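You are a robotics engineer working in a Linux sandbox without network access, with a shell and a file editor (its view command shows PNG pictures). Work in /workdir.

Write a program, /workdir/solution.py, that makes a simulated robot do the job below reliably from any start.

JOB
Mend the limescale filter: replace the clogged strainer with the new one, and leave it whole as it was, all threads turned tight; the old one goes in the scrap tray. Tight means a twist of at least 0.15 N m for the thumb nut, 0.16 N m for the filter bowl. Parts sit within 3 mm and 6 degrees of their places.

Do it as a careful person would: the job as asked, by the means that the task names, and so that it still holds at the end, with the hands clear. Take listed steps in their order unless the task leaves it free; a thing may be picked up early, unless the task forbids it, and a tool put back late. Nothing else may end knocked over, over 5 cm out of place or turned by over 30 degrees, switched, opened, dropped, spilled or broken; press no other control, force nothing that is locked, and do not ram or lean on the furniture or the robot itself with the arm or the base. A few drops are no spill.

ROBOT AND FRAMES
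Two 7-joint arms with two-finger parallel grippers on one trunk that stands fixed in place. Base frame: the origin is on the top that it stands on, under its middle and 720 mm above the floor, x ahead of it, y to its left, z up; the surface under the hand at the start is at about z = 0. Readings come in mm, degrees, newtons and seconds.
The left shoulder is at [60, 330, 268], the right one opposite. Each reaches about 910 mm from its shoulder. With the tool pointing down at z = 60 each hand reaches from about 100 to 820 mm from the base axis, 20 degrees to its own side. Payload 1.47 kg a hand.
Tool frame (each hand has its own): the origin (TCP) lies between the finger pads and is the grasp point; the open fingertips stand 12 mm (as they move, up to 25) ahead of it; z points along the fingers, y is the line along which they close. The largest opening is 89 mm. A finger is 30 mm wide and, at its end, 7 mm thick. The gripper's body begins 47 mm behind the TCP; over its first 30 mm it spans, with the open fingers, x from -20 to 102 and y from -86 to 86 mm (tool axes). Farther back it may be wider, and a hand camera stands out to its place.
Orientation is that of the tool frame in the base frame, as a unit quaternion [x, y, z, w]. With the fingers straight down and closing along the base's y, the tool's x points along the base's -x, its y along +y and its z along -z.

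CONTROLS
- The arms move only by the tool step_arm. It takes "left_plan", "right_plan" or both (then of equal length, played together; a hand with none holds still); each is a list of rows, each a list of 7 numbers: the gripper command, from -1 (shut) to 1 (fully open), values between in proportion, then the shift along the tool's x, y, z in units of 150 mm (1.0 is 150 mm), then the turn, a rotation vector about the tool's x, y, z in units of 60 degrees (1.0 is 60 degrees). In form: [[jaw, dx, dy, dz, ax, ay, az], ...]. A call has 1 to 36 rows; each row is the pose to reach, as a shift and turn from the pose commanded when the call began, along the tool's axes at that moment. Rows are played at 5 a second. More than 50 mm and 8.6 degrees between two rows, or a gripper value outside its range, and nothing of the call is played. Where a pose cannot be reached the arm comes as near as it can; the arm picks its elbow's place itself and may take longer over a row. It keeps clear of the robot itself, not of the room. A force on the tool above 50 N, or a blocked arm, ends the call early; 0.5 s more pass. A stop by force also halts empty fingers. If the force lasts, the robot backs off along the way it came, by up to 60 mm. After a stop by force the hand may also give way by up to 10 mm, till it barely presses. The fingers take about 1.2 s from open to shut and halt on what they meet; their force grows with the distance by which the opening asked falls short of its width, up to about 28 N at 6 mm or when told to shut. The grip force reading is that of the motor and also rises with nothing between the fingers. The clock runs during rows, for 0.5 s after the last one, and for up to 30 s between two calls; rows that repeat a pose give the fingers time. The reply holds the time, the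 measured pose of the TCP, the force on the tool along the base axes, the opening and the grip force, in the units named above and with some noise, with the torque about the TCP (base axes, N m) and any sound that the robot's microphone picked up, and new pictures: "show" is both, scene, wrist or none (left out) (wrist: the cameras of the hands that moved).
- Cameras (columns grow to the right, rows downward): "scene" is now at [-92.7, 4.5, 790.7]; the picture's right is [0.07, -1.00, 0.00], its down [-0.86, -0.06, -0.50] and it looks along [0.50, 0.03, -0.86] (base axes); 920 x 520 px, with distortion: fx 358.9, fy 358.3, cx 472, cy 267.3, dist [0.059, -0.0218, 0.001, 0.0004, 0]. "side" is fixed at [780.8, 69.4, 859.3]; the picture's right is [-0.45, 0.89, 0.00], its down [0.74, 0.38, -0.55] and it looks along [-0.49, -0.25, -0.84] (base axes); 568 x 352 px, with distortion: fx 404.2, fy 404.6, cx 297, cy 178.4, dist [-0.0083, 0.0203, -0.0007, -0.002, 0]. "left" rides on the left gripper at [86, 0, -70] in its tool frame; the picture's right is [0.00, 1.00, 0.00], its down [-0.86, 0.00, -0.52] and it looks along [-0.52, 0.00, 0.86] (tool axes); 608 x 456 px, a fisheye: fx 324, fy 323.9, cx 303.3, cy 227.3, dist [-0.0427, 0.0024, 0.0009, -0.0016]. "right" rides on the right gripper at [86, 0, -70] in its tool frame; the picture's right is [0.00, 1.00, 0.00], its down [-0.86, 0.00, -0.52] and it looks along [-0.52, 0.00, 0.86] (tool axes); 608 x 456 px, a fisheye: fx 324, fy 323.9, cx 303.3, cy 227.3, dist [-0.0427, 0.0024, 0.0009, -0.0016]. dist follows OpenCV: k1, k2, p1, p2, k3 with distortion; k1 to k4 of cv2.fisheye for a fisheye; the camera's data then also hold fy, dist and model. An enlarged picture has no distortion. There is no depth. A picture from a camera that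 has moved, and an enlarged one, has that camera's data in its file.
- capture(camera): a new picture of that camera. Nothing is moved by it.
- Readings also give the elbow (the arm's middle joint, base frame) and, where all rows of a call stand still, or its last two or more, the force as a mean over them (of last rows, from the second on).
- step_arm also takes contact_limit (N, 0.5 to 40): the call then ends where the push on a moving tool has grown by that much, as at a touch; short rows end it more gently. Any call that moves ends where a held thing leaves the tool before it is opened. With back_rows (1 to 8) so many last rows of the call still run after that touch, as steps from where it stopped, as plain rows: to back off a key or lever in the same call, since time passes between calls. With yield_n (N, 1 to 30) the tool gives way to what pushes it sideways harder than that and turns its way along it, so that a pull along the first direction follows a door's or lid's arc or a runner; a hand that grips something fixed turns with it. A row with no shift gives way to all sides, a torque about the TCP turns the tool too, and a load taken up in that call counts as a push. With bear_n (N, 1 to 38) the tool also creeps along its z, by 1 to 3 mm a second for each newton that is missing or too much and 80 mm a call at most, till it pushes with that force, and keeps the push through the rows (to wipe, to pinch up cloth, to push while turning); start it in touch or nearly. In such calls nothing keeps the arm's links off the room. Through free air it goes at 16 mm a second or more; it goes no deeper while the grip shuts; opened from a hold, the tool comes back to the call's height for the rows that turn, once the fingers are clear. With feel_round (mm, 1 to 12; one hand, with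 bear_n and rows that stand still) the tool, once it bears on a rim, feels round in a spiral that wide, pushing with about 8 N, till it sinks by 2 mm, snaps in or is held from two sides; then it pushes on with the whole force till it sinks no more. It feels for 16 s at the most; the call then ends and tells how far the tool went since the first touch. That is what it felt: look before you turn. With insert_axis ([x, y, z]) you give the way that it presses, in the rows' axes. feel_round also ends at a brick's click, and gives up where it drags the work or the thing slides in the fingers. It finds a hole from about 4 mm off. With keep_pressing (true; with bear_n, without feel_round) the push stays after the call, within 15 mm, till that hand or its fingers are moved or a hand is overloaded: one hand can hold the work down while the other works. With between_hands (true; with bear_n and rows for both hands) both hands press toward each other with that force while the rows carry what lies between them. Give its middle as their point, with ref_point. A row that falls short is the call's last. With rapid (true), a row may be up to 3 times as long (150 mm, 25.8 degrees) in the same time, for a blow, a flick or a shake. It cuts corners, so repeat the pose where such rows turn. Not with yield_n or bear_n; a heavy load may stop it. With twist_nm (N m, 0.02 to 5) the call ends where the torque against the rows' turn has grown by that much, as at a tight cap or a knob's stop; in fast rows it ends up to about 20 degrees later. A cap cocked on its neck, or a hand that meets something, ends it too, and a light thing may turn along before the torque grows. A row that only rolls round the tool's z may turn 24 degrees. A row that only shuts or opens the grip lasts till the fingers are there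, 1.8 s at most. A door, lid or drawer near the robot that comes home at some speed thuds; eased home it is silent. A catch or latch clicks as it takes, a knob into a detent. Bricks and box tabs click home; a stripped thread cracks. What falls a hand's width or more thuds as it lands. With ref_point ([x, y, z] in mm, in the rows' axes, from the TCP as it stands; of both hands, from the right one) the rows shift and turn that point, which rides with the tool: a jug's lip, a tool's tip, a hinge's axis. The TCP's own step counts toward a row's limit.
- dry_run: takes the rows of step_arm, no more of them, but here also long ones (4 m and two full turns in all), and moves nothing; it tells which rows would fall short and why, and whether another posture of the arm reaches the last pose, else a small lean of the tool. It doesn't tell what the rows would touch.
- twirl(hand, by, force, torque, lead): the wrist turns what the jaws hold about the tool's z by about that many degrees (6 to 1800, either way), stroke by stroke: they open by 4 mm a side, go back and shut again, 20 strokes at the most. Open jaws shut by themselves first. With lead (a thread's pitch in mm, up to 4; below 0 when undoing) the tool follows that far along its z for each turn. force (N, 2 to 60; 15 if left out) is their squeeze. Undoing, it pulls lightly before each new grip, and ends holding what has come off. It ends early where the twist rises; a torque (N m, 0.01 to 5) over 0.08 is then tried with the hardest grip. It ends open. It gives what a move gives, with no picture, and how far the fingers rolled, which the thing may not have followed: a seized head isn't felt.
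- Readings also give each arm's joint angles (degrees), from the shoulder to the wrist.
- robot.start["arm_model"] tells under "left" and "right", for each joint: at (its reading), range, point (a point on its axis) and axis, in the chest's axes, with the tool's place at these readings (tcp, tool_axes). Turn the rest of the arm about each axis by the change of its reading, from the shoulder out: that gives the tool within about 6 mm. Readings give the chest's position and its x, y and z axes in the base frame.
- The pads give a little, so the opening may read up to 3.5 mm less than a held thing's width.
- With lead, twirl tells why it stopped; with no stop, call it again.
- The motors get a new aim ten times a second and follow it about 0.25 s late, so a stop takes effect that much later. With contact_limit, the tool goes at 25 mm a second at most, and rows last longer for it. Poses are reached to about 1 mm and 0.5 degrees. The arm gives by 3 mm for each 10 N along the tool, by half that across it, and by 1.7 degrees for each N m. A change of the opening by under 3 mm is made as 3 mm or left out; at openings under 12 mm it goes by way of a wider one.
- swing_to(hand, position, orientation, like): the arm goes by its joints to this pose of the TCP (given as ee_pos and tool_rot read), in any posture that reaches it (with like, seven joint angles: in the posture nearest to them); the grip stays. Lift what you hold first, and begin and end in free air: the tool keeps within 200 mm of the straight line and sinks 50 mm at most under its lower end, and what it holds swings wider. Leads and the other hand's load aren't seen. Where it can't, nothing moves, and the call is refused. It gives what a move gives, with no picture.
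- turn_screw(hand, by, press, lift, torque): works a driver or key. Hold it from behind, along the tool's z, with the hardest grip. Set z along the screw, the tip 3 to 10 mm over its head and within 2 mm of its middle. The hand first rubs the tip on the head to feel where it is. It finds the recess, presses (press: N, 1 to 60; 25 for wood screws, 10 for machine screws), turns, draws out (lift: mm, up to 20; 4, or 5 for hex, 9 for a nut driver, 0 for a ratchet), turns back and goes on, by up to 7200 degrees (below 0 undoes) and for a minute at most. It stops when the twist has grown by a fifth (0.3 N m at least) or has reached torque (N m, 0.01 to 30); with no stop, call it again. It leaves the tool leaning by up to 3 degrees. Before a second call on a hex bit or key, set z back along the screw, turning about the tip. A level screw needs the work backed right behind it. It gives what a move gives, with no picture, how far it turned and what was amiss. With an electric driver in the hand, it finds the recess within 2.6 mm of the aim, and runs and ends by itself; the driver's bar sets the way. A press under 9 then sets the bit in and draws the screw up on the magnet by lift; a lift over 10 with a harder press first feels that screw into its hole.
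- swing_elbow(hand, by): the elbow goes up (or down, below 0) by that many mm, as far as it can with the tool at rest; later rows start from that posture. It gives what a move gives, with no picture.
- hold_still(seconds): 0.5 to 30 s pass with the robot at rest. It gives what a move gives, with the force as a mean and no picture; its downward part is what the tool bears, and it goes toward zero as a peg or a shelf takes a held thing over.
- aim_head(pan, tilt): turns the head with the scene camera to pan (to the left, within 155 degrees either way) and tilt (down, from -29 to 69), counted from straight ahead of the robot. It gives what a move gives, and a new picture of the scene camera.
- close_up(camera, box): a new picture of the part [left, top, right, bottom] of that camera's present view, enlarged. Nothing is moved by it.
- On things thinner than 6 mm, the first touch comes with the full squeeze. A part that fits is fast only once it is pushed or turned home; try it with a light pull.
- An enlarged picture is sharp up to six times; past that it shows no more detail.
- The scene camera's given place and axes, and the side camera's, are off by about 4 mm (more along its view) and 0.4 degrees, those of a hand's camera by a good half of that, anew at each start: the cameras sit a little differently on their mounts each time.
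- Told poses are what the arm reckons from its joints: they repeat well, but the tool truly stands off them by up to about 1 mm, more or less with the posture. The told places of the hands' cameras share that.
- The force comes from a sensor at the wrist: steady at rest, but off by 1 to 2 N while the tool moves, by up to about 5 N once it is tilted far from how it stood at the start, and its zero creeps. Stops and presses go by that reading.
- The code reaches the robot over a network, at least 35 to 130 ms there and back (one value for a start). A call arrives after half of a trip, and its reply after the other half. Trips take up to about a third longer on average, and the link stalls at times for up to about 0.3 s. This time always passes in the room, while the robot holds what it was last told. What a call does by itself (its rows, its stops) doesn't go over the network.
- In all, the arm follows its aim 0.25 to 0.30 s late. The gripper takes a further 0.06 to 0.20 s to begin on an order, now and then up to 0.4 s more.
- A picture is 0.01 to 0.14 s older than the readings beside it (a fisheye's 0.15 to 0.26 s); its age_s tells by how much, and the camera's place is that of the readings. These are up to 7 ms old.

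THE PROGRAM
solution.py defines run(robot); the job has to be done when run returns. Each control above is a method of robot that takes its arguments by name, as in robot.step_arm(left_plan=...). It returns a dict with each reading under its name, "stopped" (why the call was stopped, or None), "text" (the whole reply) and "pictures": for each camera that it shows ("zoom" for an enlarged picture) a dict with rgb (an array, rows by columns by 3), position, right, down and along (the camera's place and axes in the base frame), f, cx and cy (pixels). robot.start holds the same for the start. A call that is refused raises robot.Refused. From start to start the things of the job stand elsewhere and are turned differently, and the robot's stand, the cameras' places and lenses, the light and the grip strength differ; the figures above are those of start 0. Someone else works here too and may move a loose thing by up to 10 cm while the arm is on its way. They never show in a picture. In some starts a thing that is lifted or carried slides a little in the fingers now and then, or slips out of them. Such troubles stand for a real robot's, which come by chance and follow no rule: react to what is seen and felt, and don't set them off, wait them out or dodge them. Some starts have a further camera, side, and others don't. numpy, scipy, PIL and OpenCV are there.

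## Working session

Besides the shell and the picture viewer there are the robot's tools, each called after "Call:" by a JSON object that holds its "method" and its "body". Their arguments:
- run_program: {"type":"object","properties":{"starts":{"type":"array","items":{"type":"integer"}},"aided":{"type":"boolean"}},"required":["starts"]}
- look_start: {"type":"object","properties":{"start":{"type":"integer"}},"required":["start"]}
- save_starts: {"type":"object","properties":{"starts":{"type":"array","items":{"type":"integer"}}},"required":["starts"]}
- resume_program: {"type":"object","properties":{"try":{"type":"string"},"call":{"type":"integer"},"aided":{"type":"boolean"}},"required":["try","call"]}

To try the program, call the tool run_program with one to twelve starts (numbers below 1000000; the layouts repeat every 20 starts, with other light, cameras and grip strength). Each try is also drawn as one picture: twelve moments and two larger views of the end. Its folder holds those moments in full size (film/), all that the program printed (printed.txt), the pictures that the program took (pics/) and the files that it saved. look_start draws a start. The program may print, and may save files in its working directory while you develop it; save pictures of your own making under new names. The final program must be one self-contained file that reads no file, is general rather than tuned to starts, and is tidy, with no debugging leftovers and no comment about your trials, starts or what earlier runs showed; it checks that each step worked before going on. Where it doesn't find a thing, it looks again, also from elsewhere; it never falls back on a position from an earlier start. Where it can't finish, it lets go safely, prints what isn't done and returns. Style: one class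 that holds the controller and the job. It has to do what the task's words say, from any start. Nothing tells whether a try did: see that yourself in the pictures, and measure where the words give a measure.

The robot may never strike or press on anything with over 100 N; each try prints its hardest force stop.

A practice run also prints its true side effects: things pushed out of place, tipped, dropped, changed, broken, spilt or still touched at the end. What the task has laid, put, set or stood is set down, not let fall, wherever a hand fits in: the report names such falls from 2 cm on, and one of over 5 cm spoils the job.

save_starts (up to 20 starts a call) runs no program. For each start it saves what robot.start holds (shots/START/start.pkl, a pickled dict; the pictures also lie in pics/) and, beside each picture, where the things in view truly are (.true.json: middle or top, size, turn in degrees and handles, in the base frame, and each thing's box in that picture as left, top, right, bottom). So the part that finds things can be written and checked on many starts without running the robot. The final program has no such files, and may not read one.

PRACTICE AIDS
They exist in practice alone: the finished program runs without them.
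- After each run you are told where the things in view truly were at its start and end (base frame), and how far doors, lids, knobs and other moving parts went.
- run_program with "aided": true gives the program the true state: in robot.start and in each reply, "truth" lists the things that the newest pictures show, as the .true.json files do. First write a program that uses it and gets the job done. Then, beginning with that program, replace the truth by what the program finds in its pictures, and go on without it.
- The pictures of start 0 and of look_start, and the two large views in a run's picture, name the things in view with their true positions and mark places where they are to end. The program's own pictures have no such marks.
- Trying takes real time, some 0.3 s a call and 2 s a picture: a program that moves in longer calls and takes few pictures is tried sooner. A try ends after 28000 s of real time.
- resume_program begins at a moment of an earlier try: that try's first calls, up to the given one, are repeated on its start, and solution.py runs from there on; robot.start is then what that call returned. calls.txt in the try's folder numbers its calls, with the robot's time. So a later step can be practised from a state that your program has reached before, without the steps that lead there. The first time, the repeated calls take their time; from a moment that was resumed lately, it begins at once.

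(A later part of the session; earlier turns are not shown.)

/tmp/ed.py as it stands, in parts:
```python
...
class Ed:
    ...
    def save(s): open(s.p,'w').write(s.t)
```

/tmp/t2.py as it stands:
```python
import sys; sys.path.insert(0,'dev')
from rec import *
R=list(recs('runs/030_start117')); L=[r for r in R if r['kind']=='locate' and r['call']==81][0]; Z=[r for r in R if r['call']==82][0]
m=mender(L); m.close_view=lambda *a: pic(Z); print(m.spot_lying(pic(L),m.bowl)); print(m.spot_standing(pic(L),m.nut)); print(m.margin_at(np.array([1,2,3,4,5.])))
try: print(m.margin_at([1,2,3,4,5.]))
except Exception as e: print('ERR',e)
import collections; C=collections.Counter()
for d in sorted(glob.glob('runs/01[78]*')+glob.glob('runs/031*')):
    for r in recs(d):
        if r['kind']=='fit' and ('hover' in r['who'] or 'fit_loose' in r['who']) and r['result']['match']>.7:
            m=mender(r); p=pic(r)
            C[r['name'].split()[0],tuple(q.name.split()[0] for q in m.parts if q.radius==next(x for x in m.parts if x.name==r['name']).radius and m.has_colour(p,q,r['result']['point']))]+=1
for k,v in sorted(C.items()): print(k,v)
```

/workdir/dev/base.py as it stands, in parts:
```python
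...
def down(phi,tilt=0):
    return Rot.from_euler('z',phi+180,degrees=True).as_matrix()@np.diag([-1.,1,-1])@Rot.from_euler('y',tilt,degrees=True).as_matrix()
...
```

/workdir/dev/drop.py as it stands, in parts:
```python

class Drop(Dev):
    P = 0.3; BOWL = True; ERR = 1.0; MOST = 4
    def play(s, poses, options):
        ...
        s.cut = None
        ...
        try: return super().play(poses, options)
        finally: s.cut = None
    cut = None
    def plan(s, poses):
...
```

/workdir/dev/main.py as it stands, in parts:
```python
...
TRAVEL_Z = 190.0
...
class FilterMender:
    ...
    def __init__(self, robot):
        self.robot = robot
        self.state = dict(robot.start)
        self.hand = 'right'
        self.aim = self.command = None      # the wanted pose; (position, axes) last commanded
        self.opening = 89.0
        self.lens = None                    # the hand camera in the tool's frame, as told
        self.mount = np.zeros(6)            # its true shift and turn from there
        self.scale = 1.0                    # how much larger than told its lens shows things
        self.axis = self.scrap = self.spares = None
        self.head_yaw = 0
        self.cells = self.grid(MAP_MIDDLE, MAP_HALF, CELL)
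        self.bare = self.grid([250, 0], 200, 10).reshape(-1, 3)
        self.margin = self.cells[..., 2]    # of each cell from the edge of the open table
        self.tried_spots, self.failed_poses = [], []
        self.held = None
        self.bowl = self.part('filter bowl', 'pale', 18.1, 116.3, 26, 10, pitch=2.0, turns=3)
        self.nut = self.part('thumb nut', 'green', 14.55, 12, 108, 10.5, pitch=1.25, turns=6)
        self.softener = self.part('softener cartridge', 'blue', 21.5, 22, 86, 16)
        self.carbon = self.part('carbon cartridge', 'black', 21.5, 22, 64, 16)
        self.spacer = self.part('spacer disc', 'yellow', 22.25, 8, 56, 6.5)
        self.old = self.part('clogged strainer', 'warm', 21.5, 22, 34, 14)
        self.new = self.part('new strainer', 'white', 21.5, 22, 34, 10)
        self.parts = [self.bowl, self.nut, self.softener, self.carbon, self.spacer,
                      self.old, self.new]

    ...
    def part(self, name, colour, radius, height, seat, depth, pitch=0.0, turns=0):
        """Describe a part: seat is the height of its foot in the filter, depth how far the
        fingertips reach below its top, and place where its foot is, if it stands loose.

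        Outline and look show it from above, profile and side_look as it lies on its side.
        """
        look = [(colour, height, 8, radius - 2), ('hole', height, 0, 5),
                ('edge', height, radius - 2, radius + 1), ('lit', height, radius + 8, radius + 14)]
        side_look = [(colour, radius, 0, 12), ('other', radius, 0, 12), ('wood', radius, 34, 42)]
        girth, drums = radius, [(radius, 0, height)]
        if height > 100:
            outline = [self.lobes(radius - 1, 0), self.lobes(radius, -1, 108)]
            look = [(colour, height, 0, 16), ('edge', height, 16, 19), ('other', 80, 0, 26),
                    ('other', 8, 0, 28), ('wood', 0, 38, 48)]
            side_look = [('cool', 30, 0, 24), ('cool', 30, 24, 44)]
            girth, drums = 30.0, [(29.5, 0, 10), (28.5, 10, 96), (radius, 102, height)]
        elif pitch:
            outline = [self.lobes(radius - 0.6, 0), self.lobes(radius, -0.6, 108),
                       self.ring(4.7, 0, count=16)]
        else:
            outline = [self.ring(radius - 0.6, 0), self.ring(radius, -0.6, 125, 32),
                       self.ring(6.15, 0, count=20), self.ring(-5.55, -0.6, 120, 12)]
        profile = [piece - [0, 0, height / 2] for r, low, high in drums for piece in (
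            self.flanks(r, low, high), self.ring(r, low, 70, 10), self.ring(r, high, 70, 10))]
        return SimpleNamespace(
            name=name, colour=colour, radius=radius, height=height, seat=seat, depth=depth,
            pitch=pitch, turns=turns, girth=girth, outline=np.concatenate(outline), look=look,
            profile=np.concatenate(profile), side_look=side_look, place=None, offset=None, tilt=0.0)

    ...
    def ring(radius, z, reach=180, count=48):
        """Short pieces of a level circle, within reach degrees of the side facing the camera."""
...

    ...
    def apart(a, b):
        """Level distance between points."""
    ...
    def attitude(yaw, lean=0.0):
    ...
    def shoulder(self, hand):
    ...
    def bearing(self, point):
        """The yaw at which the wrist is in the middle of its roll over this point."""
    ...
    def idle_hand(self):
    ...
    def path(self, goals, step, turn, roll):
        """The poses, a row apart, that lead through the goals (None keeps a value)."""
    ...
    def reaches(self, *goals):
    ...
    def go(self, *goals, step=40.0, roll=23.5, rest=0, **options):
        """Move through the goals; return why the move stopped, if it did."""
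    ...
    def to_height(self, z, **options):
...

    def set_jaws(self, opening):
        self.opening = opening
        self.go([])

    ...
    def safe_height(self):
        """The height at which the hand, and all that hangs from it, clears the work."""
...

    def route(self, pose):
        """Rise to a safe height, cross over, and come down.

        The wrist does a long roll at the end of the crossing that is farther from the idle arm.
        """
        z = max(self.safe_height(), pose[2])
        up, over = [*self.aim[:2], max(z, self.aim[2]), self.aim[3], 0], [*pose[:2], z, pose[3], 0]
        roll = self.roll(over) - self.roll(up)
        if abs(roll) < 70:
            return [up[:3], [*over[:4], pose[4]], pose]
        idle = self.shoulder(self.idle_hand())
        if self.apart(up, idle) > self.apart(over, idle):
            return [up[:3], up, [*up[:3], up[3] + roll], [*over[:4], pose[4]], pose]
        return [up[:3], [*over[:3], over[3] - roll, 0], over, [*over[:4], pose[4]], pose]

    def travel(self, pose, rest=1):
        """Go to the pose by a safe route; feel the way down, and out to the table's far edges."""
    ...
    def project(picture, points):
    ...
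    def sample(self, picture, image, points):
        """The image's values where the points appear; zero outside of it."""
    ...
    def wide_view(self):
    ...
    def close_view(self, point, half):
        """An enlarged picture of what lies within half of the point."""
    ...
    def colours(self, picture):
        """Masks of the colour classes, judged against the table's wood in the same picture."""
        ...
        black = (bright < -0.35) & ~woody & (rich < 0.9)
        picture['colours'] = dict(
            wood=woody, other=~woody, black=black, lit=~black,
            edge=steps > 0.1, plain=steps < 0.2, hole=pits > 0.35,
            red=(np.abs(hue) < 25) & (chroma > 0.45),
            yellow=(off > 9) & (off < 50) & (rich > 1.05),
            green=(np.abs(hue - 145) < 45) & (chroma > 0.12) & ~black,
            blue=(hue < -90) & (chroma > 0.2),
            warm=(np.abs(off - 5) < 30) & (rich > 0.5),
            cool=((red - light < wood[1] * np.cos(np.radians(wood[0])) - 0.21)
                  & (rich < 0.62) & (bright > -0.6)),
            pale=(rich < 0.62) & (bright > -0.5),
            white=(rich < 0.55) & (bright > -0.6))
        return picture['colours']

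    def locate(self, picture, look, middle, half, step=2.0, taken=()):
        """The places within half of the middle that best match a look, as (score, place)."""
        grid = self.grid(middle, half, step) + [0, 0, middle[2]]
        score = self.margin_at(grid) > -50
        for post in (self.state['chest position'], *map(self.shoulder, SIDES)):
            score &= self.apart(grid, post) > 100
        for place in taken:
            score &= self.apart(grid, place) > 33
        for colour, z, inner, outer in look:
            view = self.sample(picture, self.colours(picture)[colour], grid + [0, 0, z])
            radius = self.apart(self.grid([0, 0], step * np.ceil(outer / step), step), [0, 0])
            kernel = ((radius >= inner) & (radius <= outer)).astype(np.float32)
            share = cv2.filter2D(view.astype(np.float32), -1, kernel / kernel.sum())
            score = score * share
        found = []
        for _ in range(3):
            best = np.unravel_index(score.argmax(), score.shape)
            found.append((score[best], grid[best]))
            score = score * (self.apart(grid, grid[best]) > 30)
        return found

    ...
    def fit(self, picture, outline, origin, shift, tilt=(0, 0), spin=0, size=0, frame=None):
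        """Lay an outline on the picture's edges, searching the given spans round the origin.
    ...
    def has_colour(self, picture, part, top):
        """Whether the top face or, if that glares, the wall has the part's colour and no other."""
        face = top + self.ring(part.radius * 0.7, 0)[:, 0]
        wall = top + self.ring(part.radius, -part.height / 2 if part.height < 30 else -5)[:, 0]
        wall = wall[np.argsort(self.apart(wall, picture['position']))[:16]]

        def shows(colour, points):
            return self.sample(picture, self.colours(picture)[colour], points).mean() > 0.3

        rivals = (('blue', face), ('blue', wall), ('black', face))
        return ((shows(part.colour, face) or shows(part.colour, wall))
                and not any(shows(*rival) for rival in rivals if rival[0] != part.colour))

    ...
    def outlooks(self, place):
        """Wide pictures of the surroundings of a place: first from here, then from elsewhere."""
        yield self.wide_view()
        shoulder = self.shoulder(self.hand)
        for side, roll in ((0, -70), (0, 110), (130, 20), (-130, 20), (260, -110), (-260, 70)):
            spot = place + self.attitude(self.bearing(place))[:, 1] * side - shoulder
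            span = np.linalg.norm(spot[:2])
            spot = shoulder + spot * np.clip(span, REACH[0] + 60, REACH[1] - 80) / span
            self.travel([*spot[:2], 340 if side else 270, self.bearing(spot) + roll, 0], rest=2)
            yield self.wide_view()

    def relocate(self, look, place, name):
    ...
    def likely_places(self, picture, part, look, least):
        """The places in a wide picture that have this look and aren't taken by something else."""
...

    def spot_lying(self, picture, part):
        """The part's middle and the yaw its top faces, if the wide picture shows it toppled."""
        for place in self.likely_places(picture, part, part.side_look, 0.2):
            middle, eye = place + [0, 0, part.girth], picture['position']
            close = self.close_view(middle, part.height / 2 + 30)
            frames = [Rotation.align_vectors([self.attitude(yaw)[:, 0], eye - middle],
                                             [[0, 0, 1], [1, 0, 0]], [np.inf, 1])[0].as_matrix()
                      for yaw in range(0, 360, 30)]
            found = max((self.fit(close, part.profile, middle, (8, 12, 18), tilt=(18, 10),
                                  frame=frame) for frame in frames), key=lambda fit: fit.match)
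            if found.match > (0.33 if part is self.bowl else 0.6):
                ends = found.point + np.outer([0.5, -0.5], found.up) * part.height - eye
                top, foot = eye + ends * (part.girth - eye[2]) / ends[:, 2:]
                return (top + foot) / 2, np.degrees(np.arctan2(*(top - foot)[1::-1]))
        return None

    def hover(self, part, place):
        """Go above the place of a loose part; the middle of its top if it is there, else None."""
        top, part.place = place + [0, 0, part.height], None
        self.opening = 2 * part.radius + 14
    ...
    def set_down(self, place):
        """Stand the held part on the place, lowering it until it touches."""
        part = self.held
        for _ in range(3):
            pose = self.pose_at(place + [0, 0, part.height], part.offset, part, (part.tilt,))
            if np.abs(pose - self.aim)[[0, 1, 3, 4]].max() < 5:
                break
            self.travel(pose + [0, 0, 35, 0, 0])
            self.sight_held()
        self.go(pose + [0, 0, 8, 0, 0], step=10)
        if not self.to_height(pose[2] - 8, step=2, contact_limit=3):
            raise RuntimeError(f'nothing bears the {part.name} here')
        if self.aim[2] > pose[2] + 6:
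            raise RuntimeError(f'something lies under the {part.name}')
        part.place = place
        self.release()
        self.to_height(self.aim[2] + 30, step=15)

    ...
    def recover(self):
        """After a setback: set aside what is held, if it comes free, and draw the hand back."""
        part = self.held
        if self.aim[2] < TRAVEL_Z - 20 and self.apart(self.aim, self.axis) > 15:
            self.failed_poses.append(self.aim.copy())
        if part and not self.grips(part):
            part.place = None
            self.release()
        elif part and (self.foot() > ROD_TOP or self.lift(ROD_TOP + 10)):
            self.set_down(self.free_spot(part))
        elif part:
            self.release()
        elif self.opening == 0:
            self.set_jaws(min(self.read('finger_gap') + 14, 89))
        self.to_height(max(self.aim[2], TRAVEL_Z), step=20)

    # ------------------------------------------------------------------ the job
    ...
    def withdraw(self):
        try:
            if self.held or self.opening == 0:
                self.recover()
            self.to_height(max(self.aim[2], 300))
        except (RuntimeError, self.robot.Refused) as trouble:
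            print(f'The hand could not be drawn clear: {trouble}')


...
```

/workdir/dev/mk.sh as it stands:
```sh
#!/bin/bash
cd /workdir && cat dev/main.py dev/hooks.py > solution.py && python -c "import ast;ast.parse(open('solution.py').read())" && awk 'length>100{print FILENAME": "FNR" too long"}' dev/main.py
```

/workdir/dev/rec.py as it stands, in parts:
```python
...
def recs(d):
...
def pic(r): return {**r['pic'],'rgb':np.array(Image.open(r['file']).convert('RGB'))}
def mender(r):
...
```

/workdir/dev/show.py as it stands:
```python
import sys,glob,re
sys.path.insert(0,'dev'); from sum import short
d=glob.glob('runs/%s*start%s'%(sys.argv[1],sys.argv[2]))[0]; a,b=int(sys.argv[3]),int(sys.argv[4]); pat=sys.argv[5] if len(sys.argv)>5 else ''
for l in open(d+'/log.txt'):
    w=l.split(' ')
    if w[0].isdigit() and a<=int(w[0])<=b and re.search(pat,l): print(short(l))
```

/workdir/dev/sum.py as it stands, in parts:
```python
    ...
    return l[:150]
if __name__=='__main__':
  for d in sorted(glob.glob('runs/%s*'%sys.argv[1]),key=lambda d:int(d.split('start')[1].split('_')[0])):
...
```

View /workdir/v/a.png

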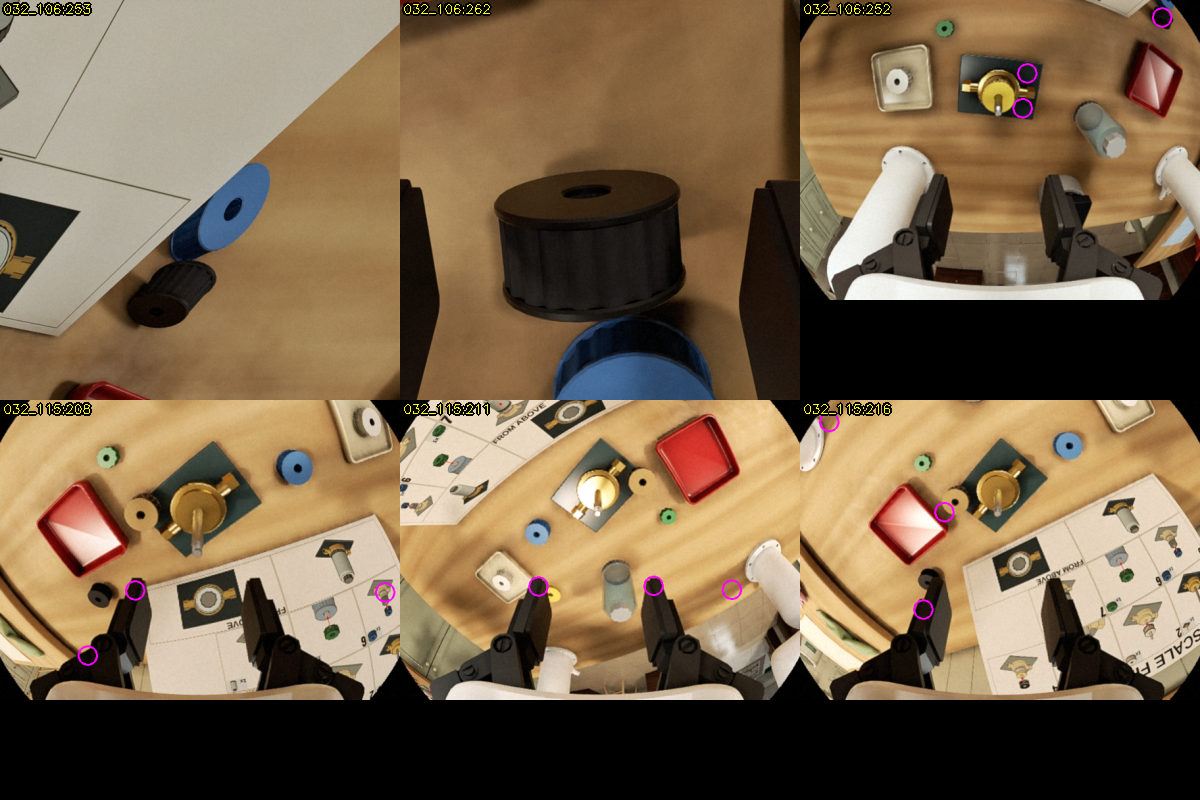

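```bash
cd /workdir && cat > dev/looks.py <<'E'
import sys; sys.path.insert(0,'dev')
from rec import *
import collections
from multiprocessing import Pool
def job(d):
    out=[]; seen=set()
    for r in recs(d):
        if r['kind']=='locate' and r['call']>24 and r['file'] and r['file'] not in seen and len(seen)<10:
            seen.add(r['file']); p=pic(r); m=mender(r)
            P={q.name:np.array(r['truth'][q.name]['centre']) for q in m.parts if q.name in r['truth']}
            for part in m.parts:
                t=r['truth'].get(part.name)
                if not t or t['centre'][2]>8+part.height/2 or 10<t.get('tilt',0)<170: continue
                top=P[part.name]+[0,0,part.height/2]; u=m.project(p,top)
                if not(50<u[0]<560 and 30<u[1]<240) or (top-p['position'])@p['along']<50 or np.hypot(u[0]-303,u[1]-227)>290: continue
                f=m.locate(p,part.look,m.axis,330,taken=[m.axis]+[v for k,v in P.items() if k!=part.name])
                k=next((i for i,(s,pl) in enumerate(f) if m.apart(pl,top)<16),9); s=m.locate(p,part.look,top*[1,1,0],50)[0]
                out.append((part.name,k,s[0] if m.apart(s[1],top)<16 else 0,f[1 if k==0 else 0][0],d[5:].replace('start','')+':%d'%r['call']))
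    return out
if __name__=='__main__':
    ds=sorted(glob.glob('runs/01[6789]*')+glob.glob('runs/031_start1[01][0235]')+['runs/032_start115'])
    D=collections.defaultdict(list)
    with Pool(6) as pool:
        for o in pool.map(job,ds):
            for x in o: D[x[0]].append(x[1:])
    for n,v in D.items():
        print(n,np.bincount([x[0] for x in v],minlength=10)[[0,1,2,3,4,9]],'true',np.percentile([x[1] for x in v],[5,20,50]),'false',np.percentile([x[2] for x in v],[50,95]),[x[3] for x in v if x[0]==9][:6])
E
time python dev/looks.py
```

```text
carbon cartridge [22  0  0  0  0  2] true [0.2  0.91 0.95] false [0.63 0.78] ['031_110:301', '032_115:223']
spacer disc [17  1  0  0  0  1] true [0.65 0.81 0.9 ] false [0.21 0.44] ['018_8:234']
filter bowl [9 1 0 0 0 0] true [0.3  0.54 0.6 ] false [0.22 0.35] []
thumb nut [30  6  4  0  0  0] true [0.61 0.64 0.67] false [0.03 0.98] []
softener cartridge [30  0  0  0  0  0] true [0.24 0.78 0.92] false [0.09 0.39] []
clogged strainer [12  2  1  0  0 10] true [0.   0.   0.91] false [0.81 1.  ] ['031_102:215', '032_115:208', '032_115:211', '032_115:216', '032_115:223', '032_115:243']
new strainer [6 1 1 0 0 0] true [0.65 0.73 0.95] false [0.77 0.85] []
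real	0m18.262s
user	0m30.975s
sys	0m2.038s
```

```bash
cd /workdir && cat > /tmp/t5.py <<'E'
import sys; sys.path.insert(0,'dev')
from rec import *
for d,calls in(('032_start115',(208,211,216,223,230)),('031_start102',(215,)),('018_start8',(234,))):
  seen=set()
  for r in recs('runs/'+d):
    if r['kind']=='locate' and r['call'] in calls and r['call'] not in seen:
        seen.add(r['call']); p=pic(r); m=mender(r); c=m.colours(p); top=np.array(r['truth']['clogged strainer']['centre'])+[0,0,11]
        print(d,r['call'],top,m.project(p,top),[(k,rad,round(m.sample(p,c[k],top+m.ring(rad,0)[:,0]).mean().item(),2)) for k,rad in(('warm',14),('hole',3),('hole',13),('edge',21),('lit',32),('plain',14),('edge',14))])
E
python /tmp/t5.py
```

```text
032_start115 208 [ 393. -135.   29.] [213.97 175.6 ] [('warm', 14, 1.0), ('hole', 3, 1.0), ('hole', 13, 0.0), ('edge', 21, 0.85), ('lit', 32, 0.79), ('plain', 14, 1.0), ('edge', 14, 0.0)]
032_start115 211 [ 393. -135.   29.] [369.98 125.65] [('warm', 14, 1.0), ('hole', 3, 1.0), ('hole', 13, 0.0), ('edge', 21, 0.6), ('lit', 32, 0.71), ('plain', 14, 1.0), ('edge', 14, 0.0)]
032_start115 216 [ 393. -135.   29.] [235.99 156.06] [('warm', 14, 1.0), ('hole', 3, 1.0), ('hole', 13, 0.0), ('edge', 21, 0.77), ('lit', 32, 0.77), ('plain', 14, 1.0), ('edge', 14, 0.0)]
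032_start115 223 [ 393. -135.   29.] [226.89 165.51] [('warm', 14, 1.0), ('hole', 3, 1.0), ('hole', 13, 0.0), ('edge', 21, 0.58), ('lit', 32, 0.71), ('plain', 14, 1.0), ('edge', 14, 0.0)]
032_start115 230 [ 393. -135.   29.] [375.56 229.27] [('warm', 14, 1.0), ('hole', 3, 0.62), ('hole', 13, 0.0), ('edge', 21, 0.83), ('lit', 32, 0.96), ('plain', 14, 0.9), ('edge', 14, 0.21)]
031_start102 215 [ 462. -213.   27.] [303.68 168.76] [('warm', 14, 1.0), ('hole', 3, 0.9), ('hole', 13, 0.0), ('edge', 21, 0.73), ('lit', 32, 1.0), ('plain', 14, 1.0), ('edge', 14, 0.0)]
018_start8 234 [ 276. -155.   27.] [357.97 382.88] [('warm', 14, 1.0), ('hole', 3, 1.0), ('hole', 13, 0.0), ('edge', 21, 0.85), ('lit', 32, 0.92), ('plain', 14, 1.0), ('edge', 14, 0.0)]
```

```bash
cd /workdir && cat > /tmp/e.py <<'E'
import sys; sys.path.insert(0,'/tmp'); from ed import Ed
e=Ed()
e.rep("warm=(np.abs(off - 5) < 30) & (rich > 0.5),","warm=(np.abs(off - 5) < 30) & (rich > 0.5) & (bright > -1.2),")
e.rep("""        found = []
        for _ in range(3):""","""        found = []
        for _ in range(5):""")
e.rep("""('edge', height, radius - 2, radius + 1), ('lit', height, radius + 8, radius + 14)]
""","""('edge', height, radius - 2, radius + 1), ('lit', height, radius + 8, radius + 14)]
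        look += [('plain', height, 12, 17)] if colour in ('warm', 'white') else []
""")
e.rep("rivals = (('blue', face), ('blue', wall), ('black', face))","rivals = (('blue', face), ('blue', wall), ('black', face), ('yellow', face))")
e.fn('route','''
    def route(self, pose):
        """Rise to a safe height, cross over, and come down.

        The wrist does a long roll at the end of the crossing that is farther from the idle arm.
        """
        up, over = ([*end[:2], max(self.safe_height(), end[2]), end[3], 0]
                    for end in (self.aim, pose))
        roll = self.roll(over) - self.roll(up)
        if abs(roll) < 70:
            return [up[:3], [*over[:4], pose[4]], pose]
        idle = self.shoulder(self.idle_hand())
        if self.apart(up, idle) > self.apart(over, idle):
            return [up[:3], up, [*up[:3], up[3] + roll], [*over[:4], pose[4]], pose]
        return [up[:3], [*over[:3], over[3] - roll, 0], over, [*over[:4], pose[4]], pose]
''')
e.rep("""            self.travel([*spot[:2], 340 if side else 270, self.bearing(spot) + roll, 0], rest=2)
            yield self.wide_view()
""","""            pose = [*spot[:2], 340 if side else 270, self.bearing(spot) + roll, 0]
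            self.rise(270)
            if self.reaches(*self.route(pose)):
                self.travel(pose, rest=2)
                yield self.wide_view()
""")
e.rep("""    def set_jaws(self""","""    def rise(self, z):
        \"\"\"Draw the empty hand up to this height at least, and set it upright once it is clear.\"\"\"
        self.go([None, None, max(self.aim[2], TRAVEL_Z)], [None, None, None, None, 0],
                [None, None, max(self.aim[2], z)], step=20)

    def set_jaws(self""")
e.rep("        self.to_height(max(self.aim[2], TRAVEL_Z), step=20)\n","        self.rise(TRAVEL_Z)\n")
e.rep("            self.to_height(max(self.aim[2], 300))\n","            self.rise(280)\n")
e.fn('spot_lying','''
    def spot_lying(self, picture, part):
        """The part's middle and the yaw its top faces, if the wide picture shows it toppled."""
        fits, eye = [], picture['position']
        for place in self.likely_places(picture, part, part.side_look, 0.2):
            middle = place + [0, 0, part.girth]
            close = self.close_view(middle, part.height / 2 + 30)
            for yaw in range(0, 360 if part is self.bowl else 180, 30):
                frame = Rotation.align_vectors([self.attitude(yaw)[:, 0], eye - middle],
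                                               [[0, 0, 1], [1, 0, 0]], [np.inf, 1])[0]
                fits.append(self.fit(close, part.profile, middle, (8, 12, 18), tilt=(18, 10),
                                     frame=frame.as_matrix()))
        found = max(fits, key=lambda fit: fit.match, default=None)
        if not found or found.match < (0.33 if part is self.bowl else 0.6):
            return None
        ends = found.point + np.outer([0.5, -0.5], found.up) * part.height - eye
        top, foot = eye + ends * (part.girth - eye[2]) / ends[:, 2:]
        return (top + foot) / 2, np.degrees(np.arctan2(top[1] - foot[1], top[0] - foot[0]))
''')
e.rep("""        if not self.to_height(pose[2] - 8, step=2, contact_limit=3):
            raise RuntimeError(f'nothing bears the {part.name} here')
""","""        if not self.to_height(pose[2] - 25, step=2, contact_limit=3):
            raise RuntimeError(f'nothing bears the {part.name} here')
""")
e.save()
E
python /tmp/e.py; dev/mk.sh; python dev/looks.py; python /tmp/t2.py
```

```text
carbon cartridge [22  0  0  0  0  2] true [0.2  0.91 0.95] false [0.63 0.78] ['031_110:301', '032_115:223']
spacer disc [17  1  0  0  0  1] true [0.65 0.81 0.9 ] false [0.21 0.44] ['018_8:234']
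filter bowl [9 1 0 0 0 0] true [0.3  0.54 0.6 ] false [0.22 0.35] []
thumb nut [30  6  4  0  0  0] true [0.61 0.64 0.67] false [0.03 0.98] []
softener cartridge [30  0  0  0  0  0] true [0.24 0.78 0.92] false [0.09 0.39] []
clogged strainer [17  7  1  0  0  0] true [0.47 0.58 0.91] false [0.57 0.87] []
new strainer [8 0 0 0 0 0] true [0.65 0.73 0.95] false [0.51 0.64] []
(array([246.17, -64.55,  30.  ]), np.float64(-82.81154130397888))
None
0.0
0.0
('carbon', ('carbon',)) 32
('carbon', ('carbon', 'new')) 3
('filter', ('filter',)) 24
('new', ('carbon',)) 1
('new', ('carbon', 'clogged', 'new')) 7
('new', ('carbon', 'new')) 3
('new', ('clogged', 'new')) 9
('new', ('new',)) 13
('new', ('softener',)) 2
('softener', ()) 1
('softener', ('softener',)) 31
('spacer', ('spacer',)) 46
('thumb', ('thumb',)) 34
```

```bash
cd /workdir && sed -i 's/Draw the empty hand up to this height at least/Draw the hand up to this height at least/' dev/main.py && dev/mk.sh && cat dev/drop.py >> solution.py && cp dev/main.py dev/main_v6.py
```

```text
(no output)
```

Call:
{"method": "run_program", "body": {"starts": [115,106,111,114,100], "aided": true}}

```text
start 115: the program ran to its end; ended at 732 s after 481 calls; force stops 0; side effects: filter old was dropped, not set down; picture: runs/033_start115/film.png
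truly, at the start (base frame, mm): filter head middle [417.0, -71.0, 60.0], turned -74.0 degrees; new strainer middle [377.0, 204.0, 16.0], turned -88.0 degrees; spacer disc middle [417.0, -71.0, 60.0], turned -74.0 degrees; carbon cartridge middle [417.0, -71.0, 75.0], turned -74.0 degrees; softener cartridge middle [417.0, -71.0, 97.0], turned -74.0 degrees; thumb nut middle [417.0, -71.0, 114.0], turned -74.0 degrees; filter bowl middle [417.0, -71.0, 84.0], turned -74.0 degrees; clogged strainer middle [417.0, -71.0, 45.0], turned -74.0 degrees; filter scrap tray top [376.0, -242.0, 5.0], turned -86.0 degrees; limescale filter leaflet middle [617.0, -13.0, 133.0], turned -94.0 degrees; spares tray middle [377.0, 204.0, 8.0], turned -88.0 degrees; scrap tray middle [376.0, -242.0, 13.0], turned -86.0 degrees; wet flannel middle [497.0, -730.0, 55.0], its own corners [[623.0, -712.0, 43.0], [536.0, -708.0, 43.0], [350.0, -761.0, 43.0], [543.0, -824.0, 44.0]], 49% lying open
truly, at the end (base frame, mm): filter head middle [417.0, -71.0, 60.0], turned -74.0 degrees; new strainer middle [416.0, -70.0, 45.0], turned -116.0 degrees; spacer disc middle [417.0, -72.0, 60.0], turned -73.0 degrees; carbon cartridge middle [417.0, -71.0, 75.0], turned -76.0 degrees; softener cartridge middle [417.0, -71.0, 97.0], turned -176.0 degrees; thumb nut middle [417.0, -71.0, 114.0], turned 132.0 degrees; filter bowl middle [417.0, -71.0, 84.0], turned 33.0 degrees; clogged strainer middle [377.0, -240.0, 16.0], turned -76.0 degrees; filter scrap tray top [378.0, -242.0, 5.0], turned -87.0 degrees; limescale filter leaflet middle [617.0, -13.0, 133.0], turned -94.0 degrees; scrap tray middle [378.0, -242.0, 13.0], turned -87.0 degrees; spares tray middle [377.0, 204.0, 8.0], turned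 -88.0 degrees
Trying again: the clogged strainer slipped out of the fingers
Trying again: the fingers met something beside the clogged strainer
Trying again: the fingers met something beside the clogged strainer
Trying again: the carbon cartridge slipped out of the fingers
Trying again: the softener cartridge slipped out of the fingers
The filter is mended.

start 106: the program ran to its end; ended at 1001 s after 766 calls; force stops 0; side effects: none; picture: runs/033_start106/film.png
truly, at the start (base frame, mm): filter head middle [233.0, 133.0, 60.0], turned -97.0 degrees; new strainer middle [259.0, 298.0, 16.0], turned -90.0 degrees; spacer disc middle [233.0, 133.0, 60.0], turned -97.0 degrees; carbon cartridge middle [233.0, 133.0, 75.0], turned -97.0 degrees; softener cartridge middle [233.0, 133.0, 97.0], turned -97.0 degrees; thumb nut middle [233.0, 133.0, 114.0], turned -97.0 degrees; filter bowl middle [233.0, 133.0, 84.0], turned -97.0 degrees; clogged strainer middle [233.0, 133.0, 45.0], turned -97.0 degrees; filter scrap tray top [272.0, -168.0, 5.0], turned -106.0 degrees; limescale filter leaflet middle [506.0, 104.0, 133.0], turned -98.0 degrees; spares tray middle [259.0, 298.0, 8.0], turned -90.0 degrees; scrap tray middle [272.0, -168.0, 13.0], turned -106.0 degrees
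truly, at the end (base frame, mm): 
Trying again: the softener cartridge slipped out of the fingers
Trying again: the carbon cartridge slipped out of the fingers
Trying again: the carbon cartridge slipped out of the fingers
Trying again: the carbon cartridge is not in sight
Trying again: the carbon cartridge is not in sight
Trying again: the carbon cartridge is not in sight
Trying again: the carbon cartridge is not in sight
Trying again: the carbon cartridge is not in sight
Trying again: the carbon cartridge is not in sight
Trying again: the carbon cartridge is not in sight
Stopped: the carbon cartridge is not in sight. Not done: take off the carbon cartridge; take off the spacer disc; put the clogged strainer in the scrap tray; fit the new strainer; fit the spacer disc; fit the carbon cartridge; fit the softener cartridge; fit the thumb nut; fit the filter bowl.

start 111: the program ran to its end; ended at 1017 s after 643 calls; force stops 0; side effects: filter old was dropped, not set down; picture: runs/033_start111/film.png
truly, at the start (base frame, mm): filter head middle [313.0, -90.0, 60.0], turned -56.0 degrees; new strainer middle [203.0, 18.0, 16.0], turned -53.0 degrees; spacer disc middle [313.0, -90.0, 60.0], turned -56.0 degrees; carbon cartridge middle [313.0, -90.0, 75.0], turned -56.0 degrees; softener cartridge middle [313.0, -90.0, 97.0], turned -56.0 degrees; thumb nut middle [313.0, -90.0, 114.0], turned -56.0 degrees; filter bowl middle [313.0, -90.0, 84.0], turned -56.0 degrees; clogged strainer middle [313.0, -90.0, 45.0], turned -56.0 degrees; filter scrap tray top [517.0, -272.0, 5.0], turned -41.0 degrees; limescale filter leaflet middle [522.0, 65.0, 133.0], turned -40.0 degrees; scrap tray middle [517.0, -272.0, 13.0], turned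 -41.0 degrees; spares tray middle [203.0, 18.0, 8.0], turned -53.0 degrees
truly, at the end (base frame, mm): 
Trying again: the carbon cartridge slipped out of the fingers
Trying again: the carbon cartridge slipped out of the fingers
Trying again: the clogged strainer slipped out of the fingers
Trying again: the fingers met something beside the clogged strainer
Trying again: the fingers met something beside the clogged strainer
Trying again: the fingers missed the clogged strainer
Trying again: the fingers missed the clogged strainer
Trying again: the new strainer slipped out of the fingers
Trying again: the softener cartridge slipped out of the fingers
Trying again: the fingers missed the softener cartridge
Trying again: the softener cartridge sits askew in the fingers
The filter is mended.

start 114: the program ran to its end; ended at 808 s after 533 calls; force stops 0; side effects: none; picture: runs/033_start114/film.png
truly, at the start (base frame, mm): filter head middle [217.0, 125.0, 60.0], turned -61.0 degrees; new strainer middle [261.0, 314.0, 16.0], turned -90.0 degrees; spacer disc middle [217.0, 125.0, 60.0], turned -61.0 degrees; carbon cartridge middle [217.0, 125.0, 75.0], turned -61.0 degrees; softener cartridge middle [217.0, 125.0, 97.0], turned -61.0 degrees; thumb nut middle [217.0, 125.0, 114.0], turned -61.0 degrees; filter bowl middle [217.0, 125.0, 84.0], turned -61.0 degrees; clogged strainer middle [217.0, 125.0, 45.0], turned -61.0 degrees; filter scrap tray top [278.0, -132.0, 5.0], turned -89.0 degrees; limescale filter leaflet middle [521.0, 99.0, 133.0], turned -86.0 degrees; spares tray middle [261.0, 314.0, 8.0], turned -90.0 degrees; scrap tray middle [278.0, -132.0, 13.0], turned -89.0 degrees
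truly, at the end (base frame, mm): filter head middle [217.0, 125.0, 60.0], turned -61.0 degrees; new strainer middle [217.0, 125.0, 45.0], turned -82.0 degrees; spacer disc middle [217.0, 125.0, 60.0], turned -32.0 degrees; carbon cartridge middle [217.0, 125.0, 75.0], turned -62.0 degrees; softener cartridge middle [216.0, 125.0, 97.0], turned 5.0 degrees; thumb nut middle [217.0, 125.0, 114.0], turned -102.0 degrees; filter bowl middle [217.0, 125.0, 84.0], turned 48.0 degrees; clogged strainer middle [277.0, -131.0, 16.0], turned -89.0 degrees; filter scrap tray top [278.0, -132.0, 5.0], turned -89.0 degrees; spares tray middle [261.0, 314.0, 8.0], turned -90.0 degrees; limescale filter leaflet middle [521.0, 99.0, 133.0], turned -86.0 degrees; scrap tray middle [278.0, -132.0, 13.0], turned -89.0 degrees
Trying again: the thumb nut slipped out of the fingers
Trying again: the softener cartridge slipped out of the fingers
Trying again: the softener cartridge slipped out of the fingers
Trying again: the thumb nut slipped out of the fingers
Trying again: the thumb nut sits askew in the fingers
Trying again: the thumb nut slipped out of the fingers
The filter is mended.

start 100: the program ran to its end; ended at 706 s after 474 calls; force stops 0; side effects: none; picture: runs/033_start100/film.png
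truly, at the start (base frame, mm): filter head middle [406.0, -92.0, 60.0], turned -91.0 degrees; new strainer middle [365.0, 209.0, 16.0], turned -69.0 degrees; spacer disc middle [406.0, -92.0, 60.0], turned -91.0 degrees; carbon cartridge middle [406.0, -92.0, 75.0], turned -91.0 degrees; softener cartridge middle [406.0, -92.0, 97.0], turned -91.0 degrees; thumb nut middle [406.0, -92.0, 114.0], turned -91.0 degrees; filter bowl middle [406.0, -92.0, 84.0], turned -91.0 degrees; clogged strainer middle [406.0, -92.0, 45.0], turned -91.0 degrees; filter scrap tray top [339.0, -243.0, 5.0], turned -90.0 degrees; scrap tray middle [339.0, -243.0, 13.0], turned -90.0 degrees; limescale filter leaflet middle [610.0, 1.0, 133.0], turned -89.0 degrees; spares tray middle [365.0, 209.0, 8.0], turned -69.0 degrees
truly, at the end (base frame, mm): filter head middle [405.0, -92.0, 60.0], turned -88.0 degrees; new strainer middle [405.0, -92.0, 45.0], turned -96.0 degrees; spacer disc middle [405.0, -92.0, 60.0], turned -122.0 degrees; carbon cartridge middle [406.0, -93.0, 75.0], turned 170.0 degrees; softener cartridge middle [406.0, -92.0, 97.0], turned 167.0 degrees; thumb nut middle [405.0, -92.0, 114.0], turned 121.0 degrees; filter bowl middle [405.0, -92.0, 84.0], turned -75.0 degrees; clogged strainer middle [338.0, -245.0, 16.0], turned -101.0 degrees; filter scrap tray top [339.0, -243.0, 5.0], turned -90.0 degrees; limescale filter leaflet middle [610.0, 1.0, 133.0], turned -89.0 degrees; scrap tray middle [339.0, -243.0, 13.0], turned -90.0 degrees; spares tray middle [365.0, 209.0, 8.0], turned -69.0 degrees
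Trying again: the filter bowl slipped out of the fingers
Trying again: the carbon cartridge slipped out of the fingers
The filter is mended.
```

```bash
cd /workdir && python dev/sum.py 033 | grep -vE 'slipped out|SLIDE|CAL|DROP' | cut -c1-110 | awk '/MOVED/{n++; if(n>5)next} !/MOVED/{n=0} 1'
```

```text
== runs/033_start100
   62 MOVED filter bowl [406.,-92.,188.,29.,0.] [406.,-92.,90.,29.,0.] | lay_aside filter
   75 MOVED filter head [406.,-92.,60.,-91.,0.] [406.,-92.,60.,-88.,0.] | lay_aside filter
   194 MOVED carbon cartridge [406.,-93.,141.,-88.,0.] [414.,75.,11.,-179.,0.] | lay_aside carbon
   194 MOVED thumb nut [411.,40.,6.,140.,0.] [409.,37.,6.,144.,0.] | lay_aside carbon
   275 MOVED new strainer [405.,-92.,50.,-96.,0.] [405.,-92.,45.,-96.,0.] | refit new strain
   thumb nut:0.21,0.24,0.21,0.24,0.36 filter bowl:0.28,0.29
   END  t706 head [405. -92. -88.] z [45.0, 60.0, 75.0, 97.0, 114.0, 84.0] yaw nut/bowl [-151, 13] old [-1. -2
== runs/033_start106
   152 MOVED softener cartridge [233.,135.,141.,-97.,0.] [354.,-53.,11.,165.,180.] | lay_aside soften
   314 TROUBLE RuntimeError('the carbon cartridge is not in sight') | lay_aside carbon
   380 TROUBLE RuntimeError('the carbon cartridge is not in sight') | lay_aside carbon
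   445 TROUBLE RuntimeError('the carbon cartridge is not in sight') | lay_aside carbon
   508 TROUBLE RuntimeError('the carbon cartridge is not in sight') | lay_aside carbon
   571 TROUBLE RuntimeError('the carbon cartridge is not in sight') | lay_aside carbon
   632 TROUBLE RuntimeError('the carbon cartridge is not in sight') | lay_aside carbon
   698 TROUBLE RuntimeError('the carbon cartridge is not in sight') | lay_aside carbon
   765 TROUBLE RuntimeError('the carbon cartridge is not in sight') | lay_aside carbon
   SHORT lay_aside carb:298,314,364,380,429,445,492,508,555,571,617,632,682,698,749,765
   END  t1001 head [233. 134. -97.] z [16.0, 60.0, 75.0, 11.0, 6.0, 58.0] yaw nut/bowl [-170, 103] old [-39. 3
== runs/033_start111
   191 MOVED carbon cartridge [313.,-90.,140.,-54.,0.] [452.,-368.,11.,167.,180.] | lay_aside carbon
   218 MOVED new strainer [203.,18.,16.,-53.,0.] [199.,16.,16.,-55.,0.] | lay_aside spacer
   218 MOVED spares tray [203.,18.,8.,-53.,0.] [199.,17.,8.,-55.,0.] | lay_aside spacer
   229 MOVED clogged strainer [313.,-91.,141.,-56.,0.] [533.,-244.,16.,-40.,180.] | discard clogged 
   242 TROUBLE RuntimeError('the fingers met something beside the clogged strainer') | discard clogged 
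   249 TROUBLE RuntimeError('the fingers met something beside the clogged strainer') | discard clogged 
   257 MOVED filter scrap tray [517.,-272.,5.,-41.,0.] [519.,-279.,5.,-35.,0.] | discard clogged 
   257 MOVED scrap tray [517.,-272.,13.,-41.,0.] [519.,-279.,13.,-35.,0.] | discard clogged 
   257 TROUBLE RuntimeError('the fingers missed the clogged strainer') | discard clogged 
   266 MOVED clogged strainer [533.,-244.,16.,-40.,180.] [530.,-248.,16.,-41.,180.] | discard clogged 
   266 TROUBLE RuntimeError('the fingers missed the clogged strainer') | discard clogged 
   459 TROUBLE RuntimeError('the fingers missed the softener cartridge') | refit softener c
   490 TROUBLE RuntimeError('the softener cartridge sits askew in the fingers') | refit softener c
   SHORT refit softener:468,469,470,471,472,473,478,479,480,481 thumb nut:0.30,0.35 filter bowl:0.26,0.27
   END  t1017 head [313. -90. -56.] z [16.0, 4.0, 11.0, 11.0, 6.0, 58.0] yaw nut/bowl [86, 76] old [-1.  2. 12
== runs/033_start114
   135 MOVED thumb nut [217.,126.,135.,175.,0.] [231.,36.,6.,111.,0.] | lay_aside thumb 
   253 MOVED new strainer [217.,125.,50.,-92.,1.] [217.,125.,45.,-94.,0.] | refit new strain
   308 MOVED softener cartridge [180.,-59.,41.,-7.,0.] [324.,66.,11.,-133.,180.] | refit softener c
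   330 MOVED softener cartridge [324.,66.,41.,-132.,180.] [311.,71.,11.,-8.,0.] | refit softener c
   389 TROUBLE RuntimeError('the thumb nut sits askew in the fingers') | refit thumb nut
   410 MOVED thumb nut [295.,216.,36.,-78.,0.] [103.,87.,6.,-78.,0.] | refit thumb nut
   thumb nut:0.27,0.32 filter bowl:0.26,0.30
   END  t808 head [217. 125. -61.] z [45.0, 60.0, 75.0, 97.0, 114.0, 84.0] yaw nut/bowl [-41, 109] old [-1.  1
== runs/033_start115
   202 MOVED clogged strainer [417.,-71.,140.,-74.,0.] [396.,-218.,16.,-90.,0.] | discard clogged 
   215 TROUBLE RuntimeError('the fingers met something beside the clogged strainer') | discard clogged 
   222 TROUBLE RuntimeError('the fingers met something beside the clogged strainer') | discard clogged 
   267 MOVED new strainer [417.,-70.,49.,-112.,1.] [417.,-71.,45.,-116.,0.] | refit new strain
   302 MOVED carbon cartridge [375.,85.,41.,-56.,0.] [417.,-71.,75.,-76.,0.] | refit carbon car
   318 MOVED softener cartridge [449.,55.,41.,-65.,0.] [327.,97.,11.,-156.,0.] | refit softener c
   thumb nut:0.17,0.13,0.12,0.21,0.24,0.26 filter bowl:0.27,0.28
   END  t732 head [417. -71. -74.] z [45.0, 60.0, 75.0, 97.0, 114.0, 84.0] yaw nut/bowl [-154, 107] old [-1.  
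```

```bash
cd /workdir; F='REJECT|find_in_filter|FIT spot_lying.*match 0.[0-4]|match 0.[0-2]|recover|rise'; python dev/show.py 033 106 228 315 | grep -vE "$F" | cut -c1-125 | tail -32; python dev/show.py 033 111 205 218 | grep -E 'DROP|MOVED|STOP|STEP' | cut -c1-120; python - <<'E'
from PIL import Image
im=Image.open('/workdir/runs/033_start106/film.png'); im.crop((0,600,1280,1000)).save('/workdir/v/a.png')
E
```

```text
261 M travel<outlooks t434 [233.,133.4,270.,-0.2,0.1] F [-0.4,0.,0.1] Mz 0.00 g 53.1
262 LOC likely_places<spot_standing black 0.74 [215.3,179.6,0.] 0.74 [261.3,89.6,0.]
266 FIT fit_loose carbon cartridge match 0.32 [247.1,141.8,30.2] tilt [22.3,-11.8] err [14.1,7.8,-55.8]
269 M travel<outlooks t441 [233.4,133.6,270.4,179.4,-0.1] F [-0.2,0.,-0.2] Mz -0.01 g 53.1
270 LOC likely_places<spot_standing black 0.68 [261.3,173.6,0.] 0.67 [251.3,87.6,0.]
275 LOC likely_places<spot_lying black 0.79 [187.3,87.6,0.] 0.72 [201.3,187.6,0.]
276 FIT spot_lying<search filter head match 0.53 [187.5,100.,26.9] tilt [-7.2,3.3] err [-45.5,-34.,26.9]
276 FIT spot_lying<search filter head match 0.56 [197.8,87.5,14.9] tilt [-6.,-9.8] err [-35.2,-46.5,14.9]
277 FIT spot_lying<search filter head match 0.53 [200.7,178.8,17.6] tilt [-7.1,9.3] err [-32.3,44.8,17.6]
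277 FIT spot_lying<search filter head match 0.56 [210.7,185.3,27.2] tilt [-8.6,8.5] err [-22.3,51.3,27.2]
278 FIT spot_lying<search filter head match 0.50 [246.9,82.3,22.4] tilt [-6.4,-9.2] err [13.9,-51.7,22.4]
279 FIT spot_lying<search filter head match 0.53 [258.,180.5,24.6] tilt [-10.8,7.9] err [25.,46.5,24.6]
283 M travel<outlooks t453 [354.9,88.2,339.4,74.9,0.1] F [-0.3,0.2,0.] Mz 0.01 g 53.1
284 LOC likely_places<spot_standing black 0.82 [263.3,91.6,0.] 0.78 [273.3,175.6,0.]
288 LOC likely_places<spot_lying black 0.79 [279.3,181.6,0.] 0.78 [269.3,81.6,0.]
289 FIT spot_lying<search filter head match 0.53 [281.8,171.1,26.8] tilt [-7.,-9.6] err [48.8,37.1,26.8]
289 FIT spot_lying<search filter head match 0.53 [273.2,181.4,27.2] tilt [-6.7,2.9] err [40.2,47.4,27.2]
290 FIT spot_lying<search filter head match 0.50 [260.9,85.7,28.] tilt [-11.5,-7.5] err [27.9,-48.3,28.]
291 FIT spot_lying<search filter head match 0.62 [217.5,189.8,10.3] tilt [-5.9,3.3] err [-15.5,55.8,10.3]
292 FIT spot_lying<search filter head match 0.50 [209.9,88.8,22.5] tilt [-13.,-9.8] err [-23.1,-45.2,22.5]
294 M travel<stand_up t462 [224.6,211.2,169.3,83.3,-24.2] F [-0.1,0.4,0.2] Mz 0.00 g 57.1
295 M travel<stand_up t466 [224.8,211.4,87.3,83.3,-24.] F [-0.1,-0.2,-0.1] Mz 0.01 g 57.1
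298 SHORT outlooks<search [111.5,179.1,340.,104.2,0.] row 3: the arm would meet the other arm; short by 34.0 mm and 5.0 degre
301 M travel<outlooks t486 [477.3,43.,339.4,-68.2,0.2] F [-0.2,0.1,-0.1] Mz -0.01 g 57.1
302 LOC likely_places<spot_standing black 0.83 [279.3,163.6,0.] 0.83 [267.3,79.6,0.]
307 LOC likely_places<spot_lying black 0.82 [205.3,81.6,0.] 0.75 [289.3,163.6,0.]
311 FIT spot_lying<search filter head match 0.50 [249.4,218.,21.] tilt [10.2,-8.7] err [16.4,84.,21.]
311 FIT spot_lying<search filter head match 0.56 [247.3,217.8,20.2] tilt [-9.6,7.5] err [14.3,83.8,20.2]
312 FIT spot_lying<search filter head match 0.50 [229.,167.4,23.7] tilt [-8.8,-9.7] err [-4.,33.4,23.7]
314 SHORT outlooks<search [-10.3,224.6,340.,167.2,0.] row 11: the arm would meet the other arm; short by 8.0 mm and 1.0 degre
314 TROUBLE RuntimeError('the carbon cartridge is not in sight')
315 STEP lay_aside carbon cartridge t497
217 M set_down<lay_aside t345 [304.8,30.4,25.3,145.7,0.4] F [0.,0.2,0.] Mz 0.00 g 43.2 STOP the force on the tool chan
218 MOVED new strainer [203.,18.,16.,-53.,0.] [199.,16.,16.,-55.,0.]
218 MOVED spares tray [203.,18.,8.,-53.,0.] [199.,17.,8.,-55.,0.]
```

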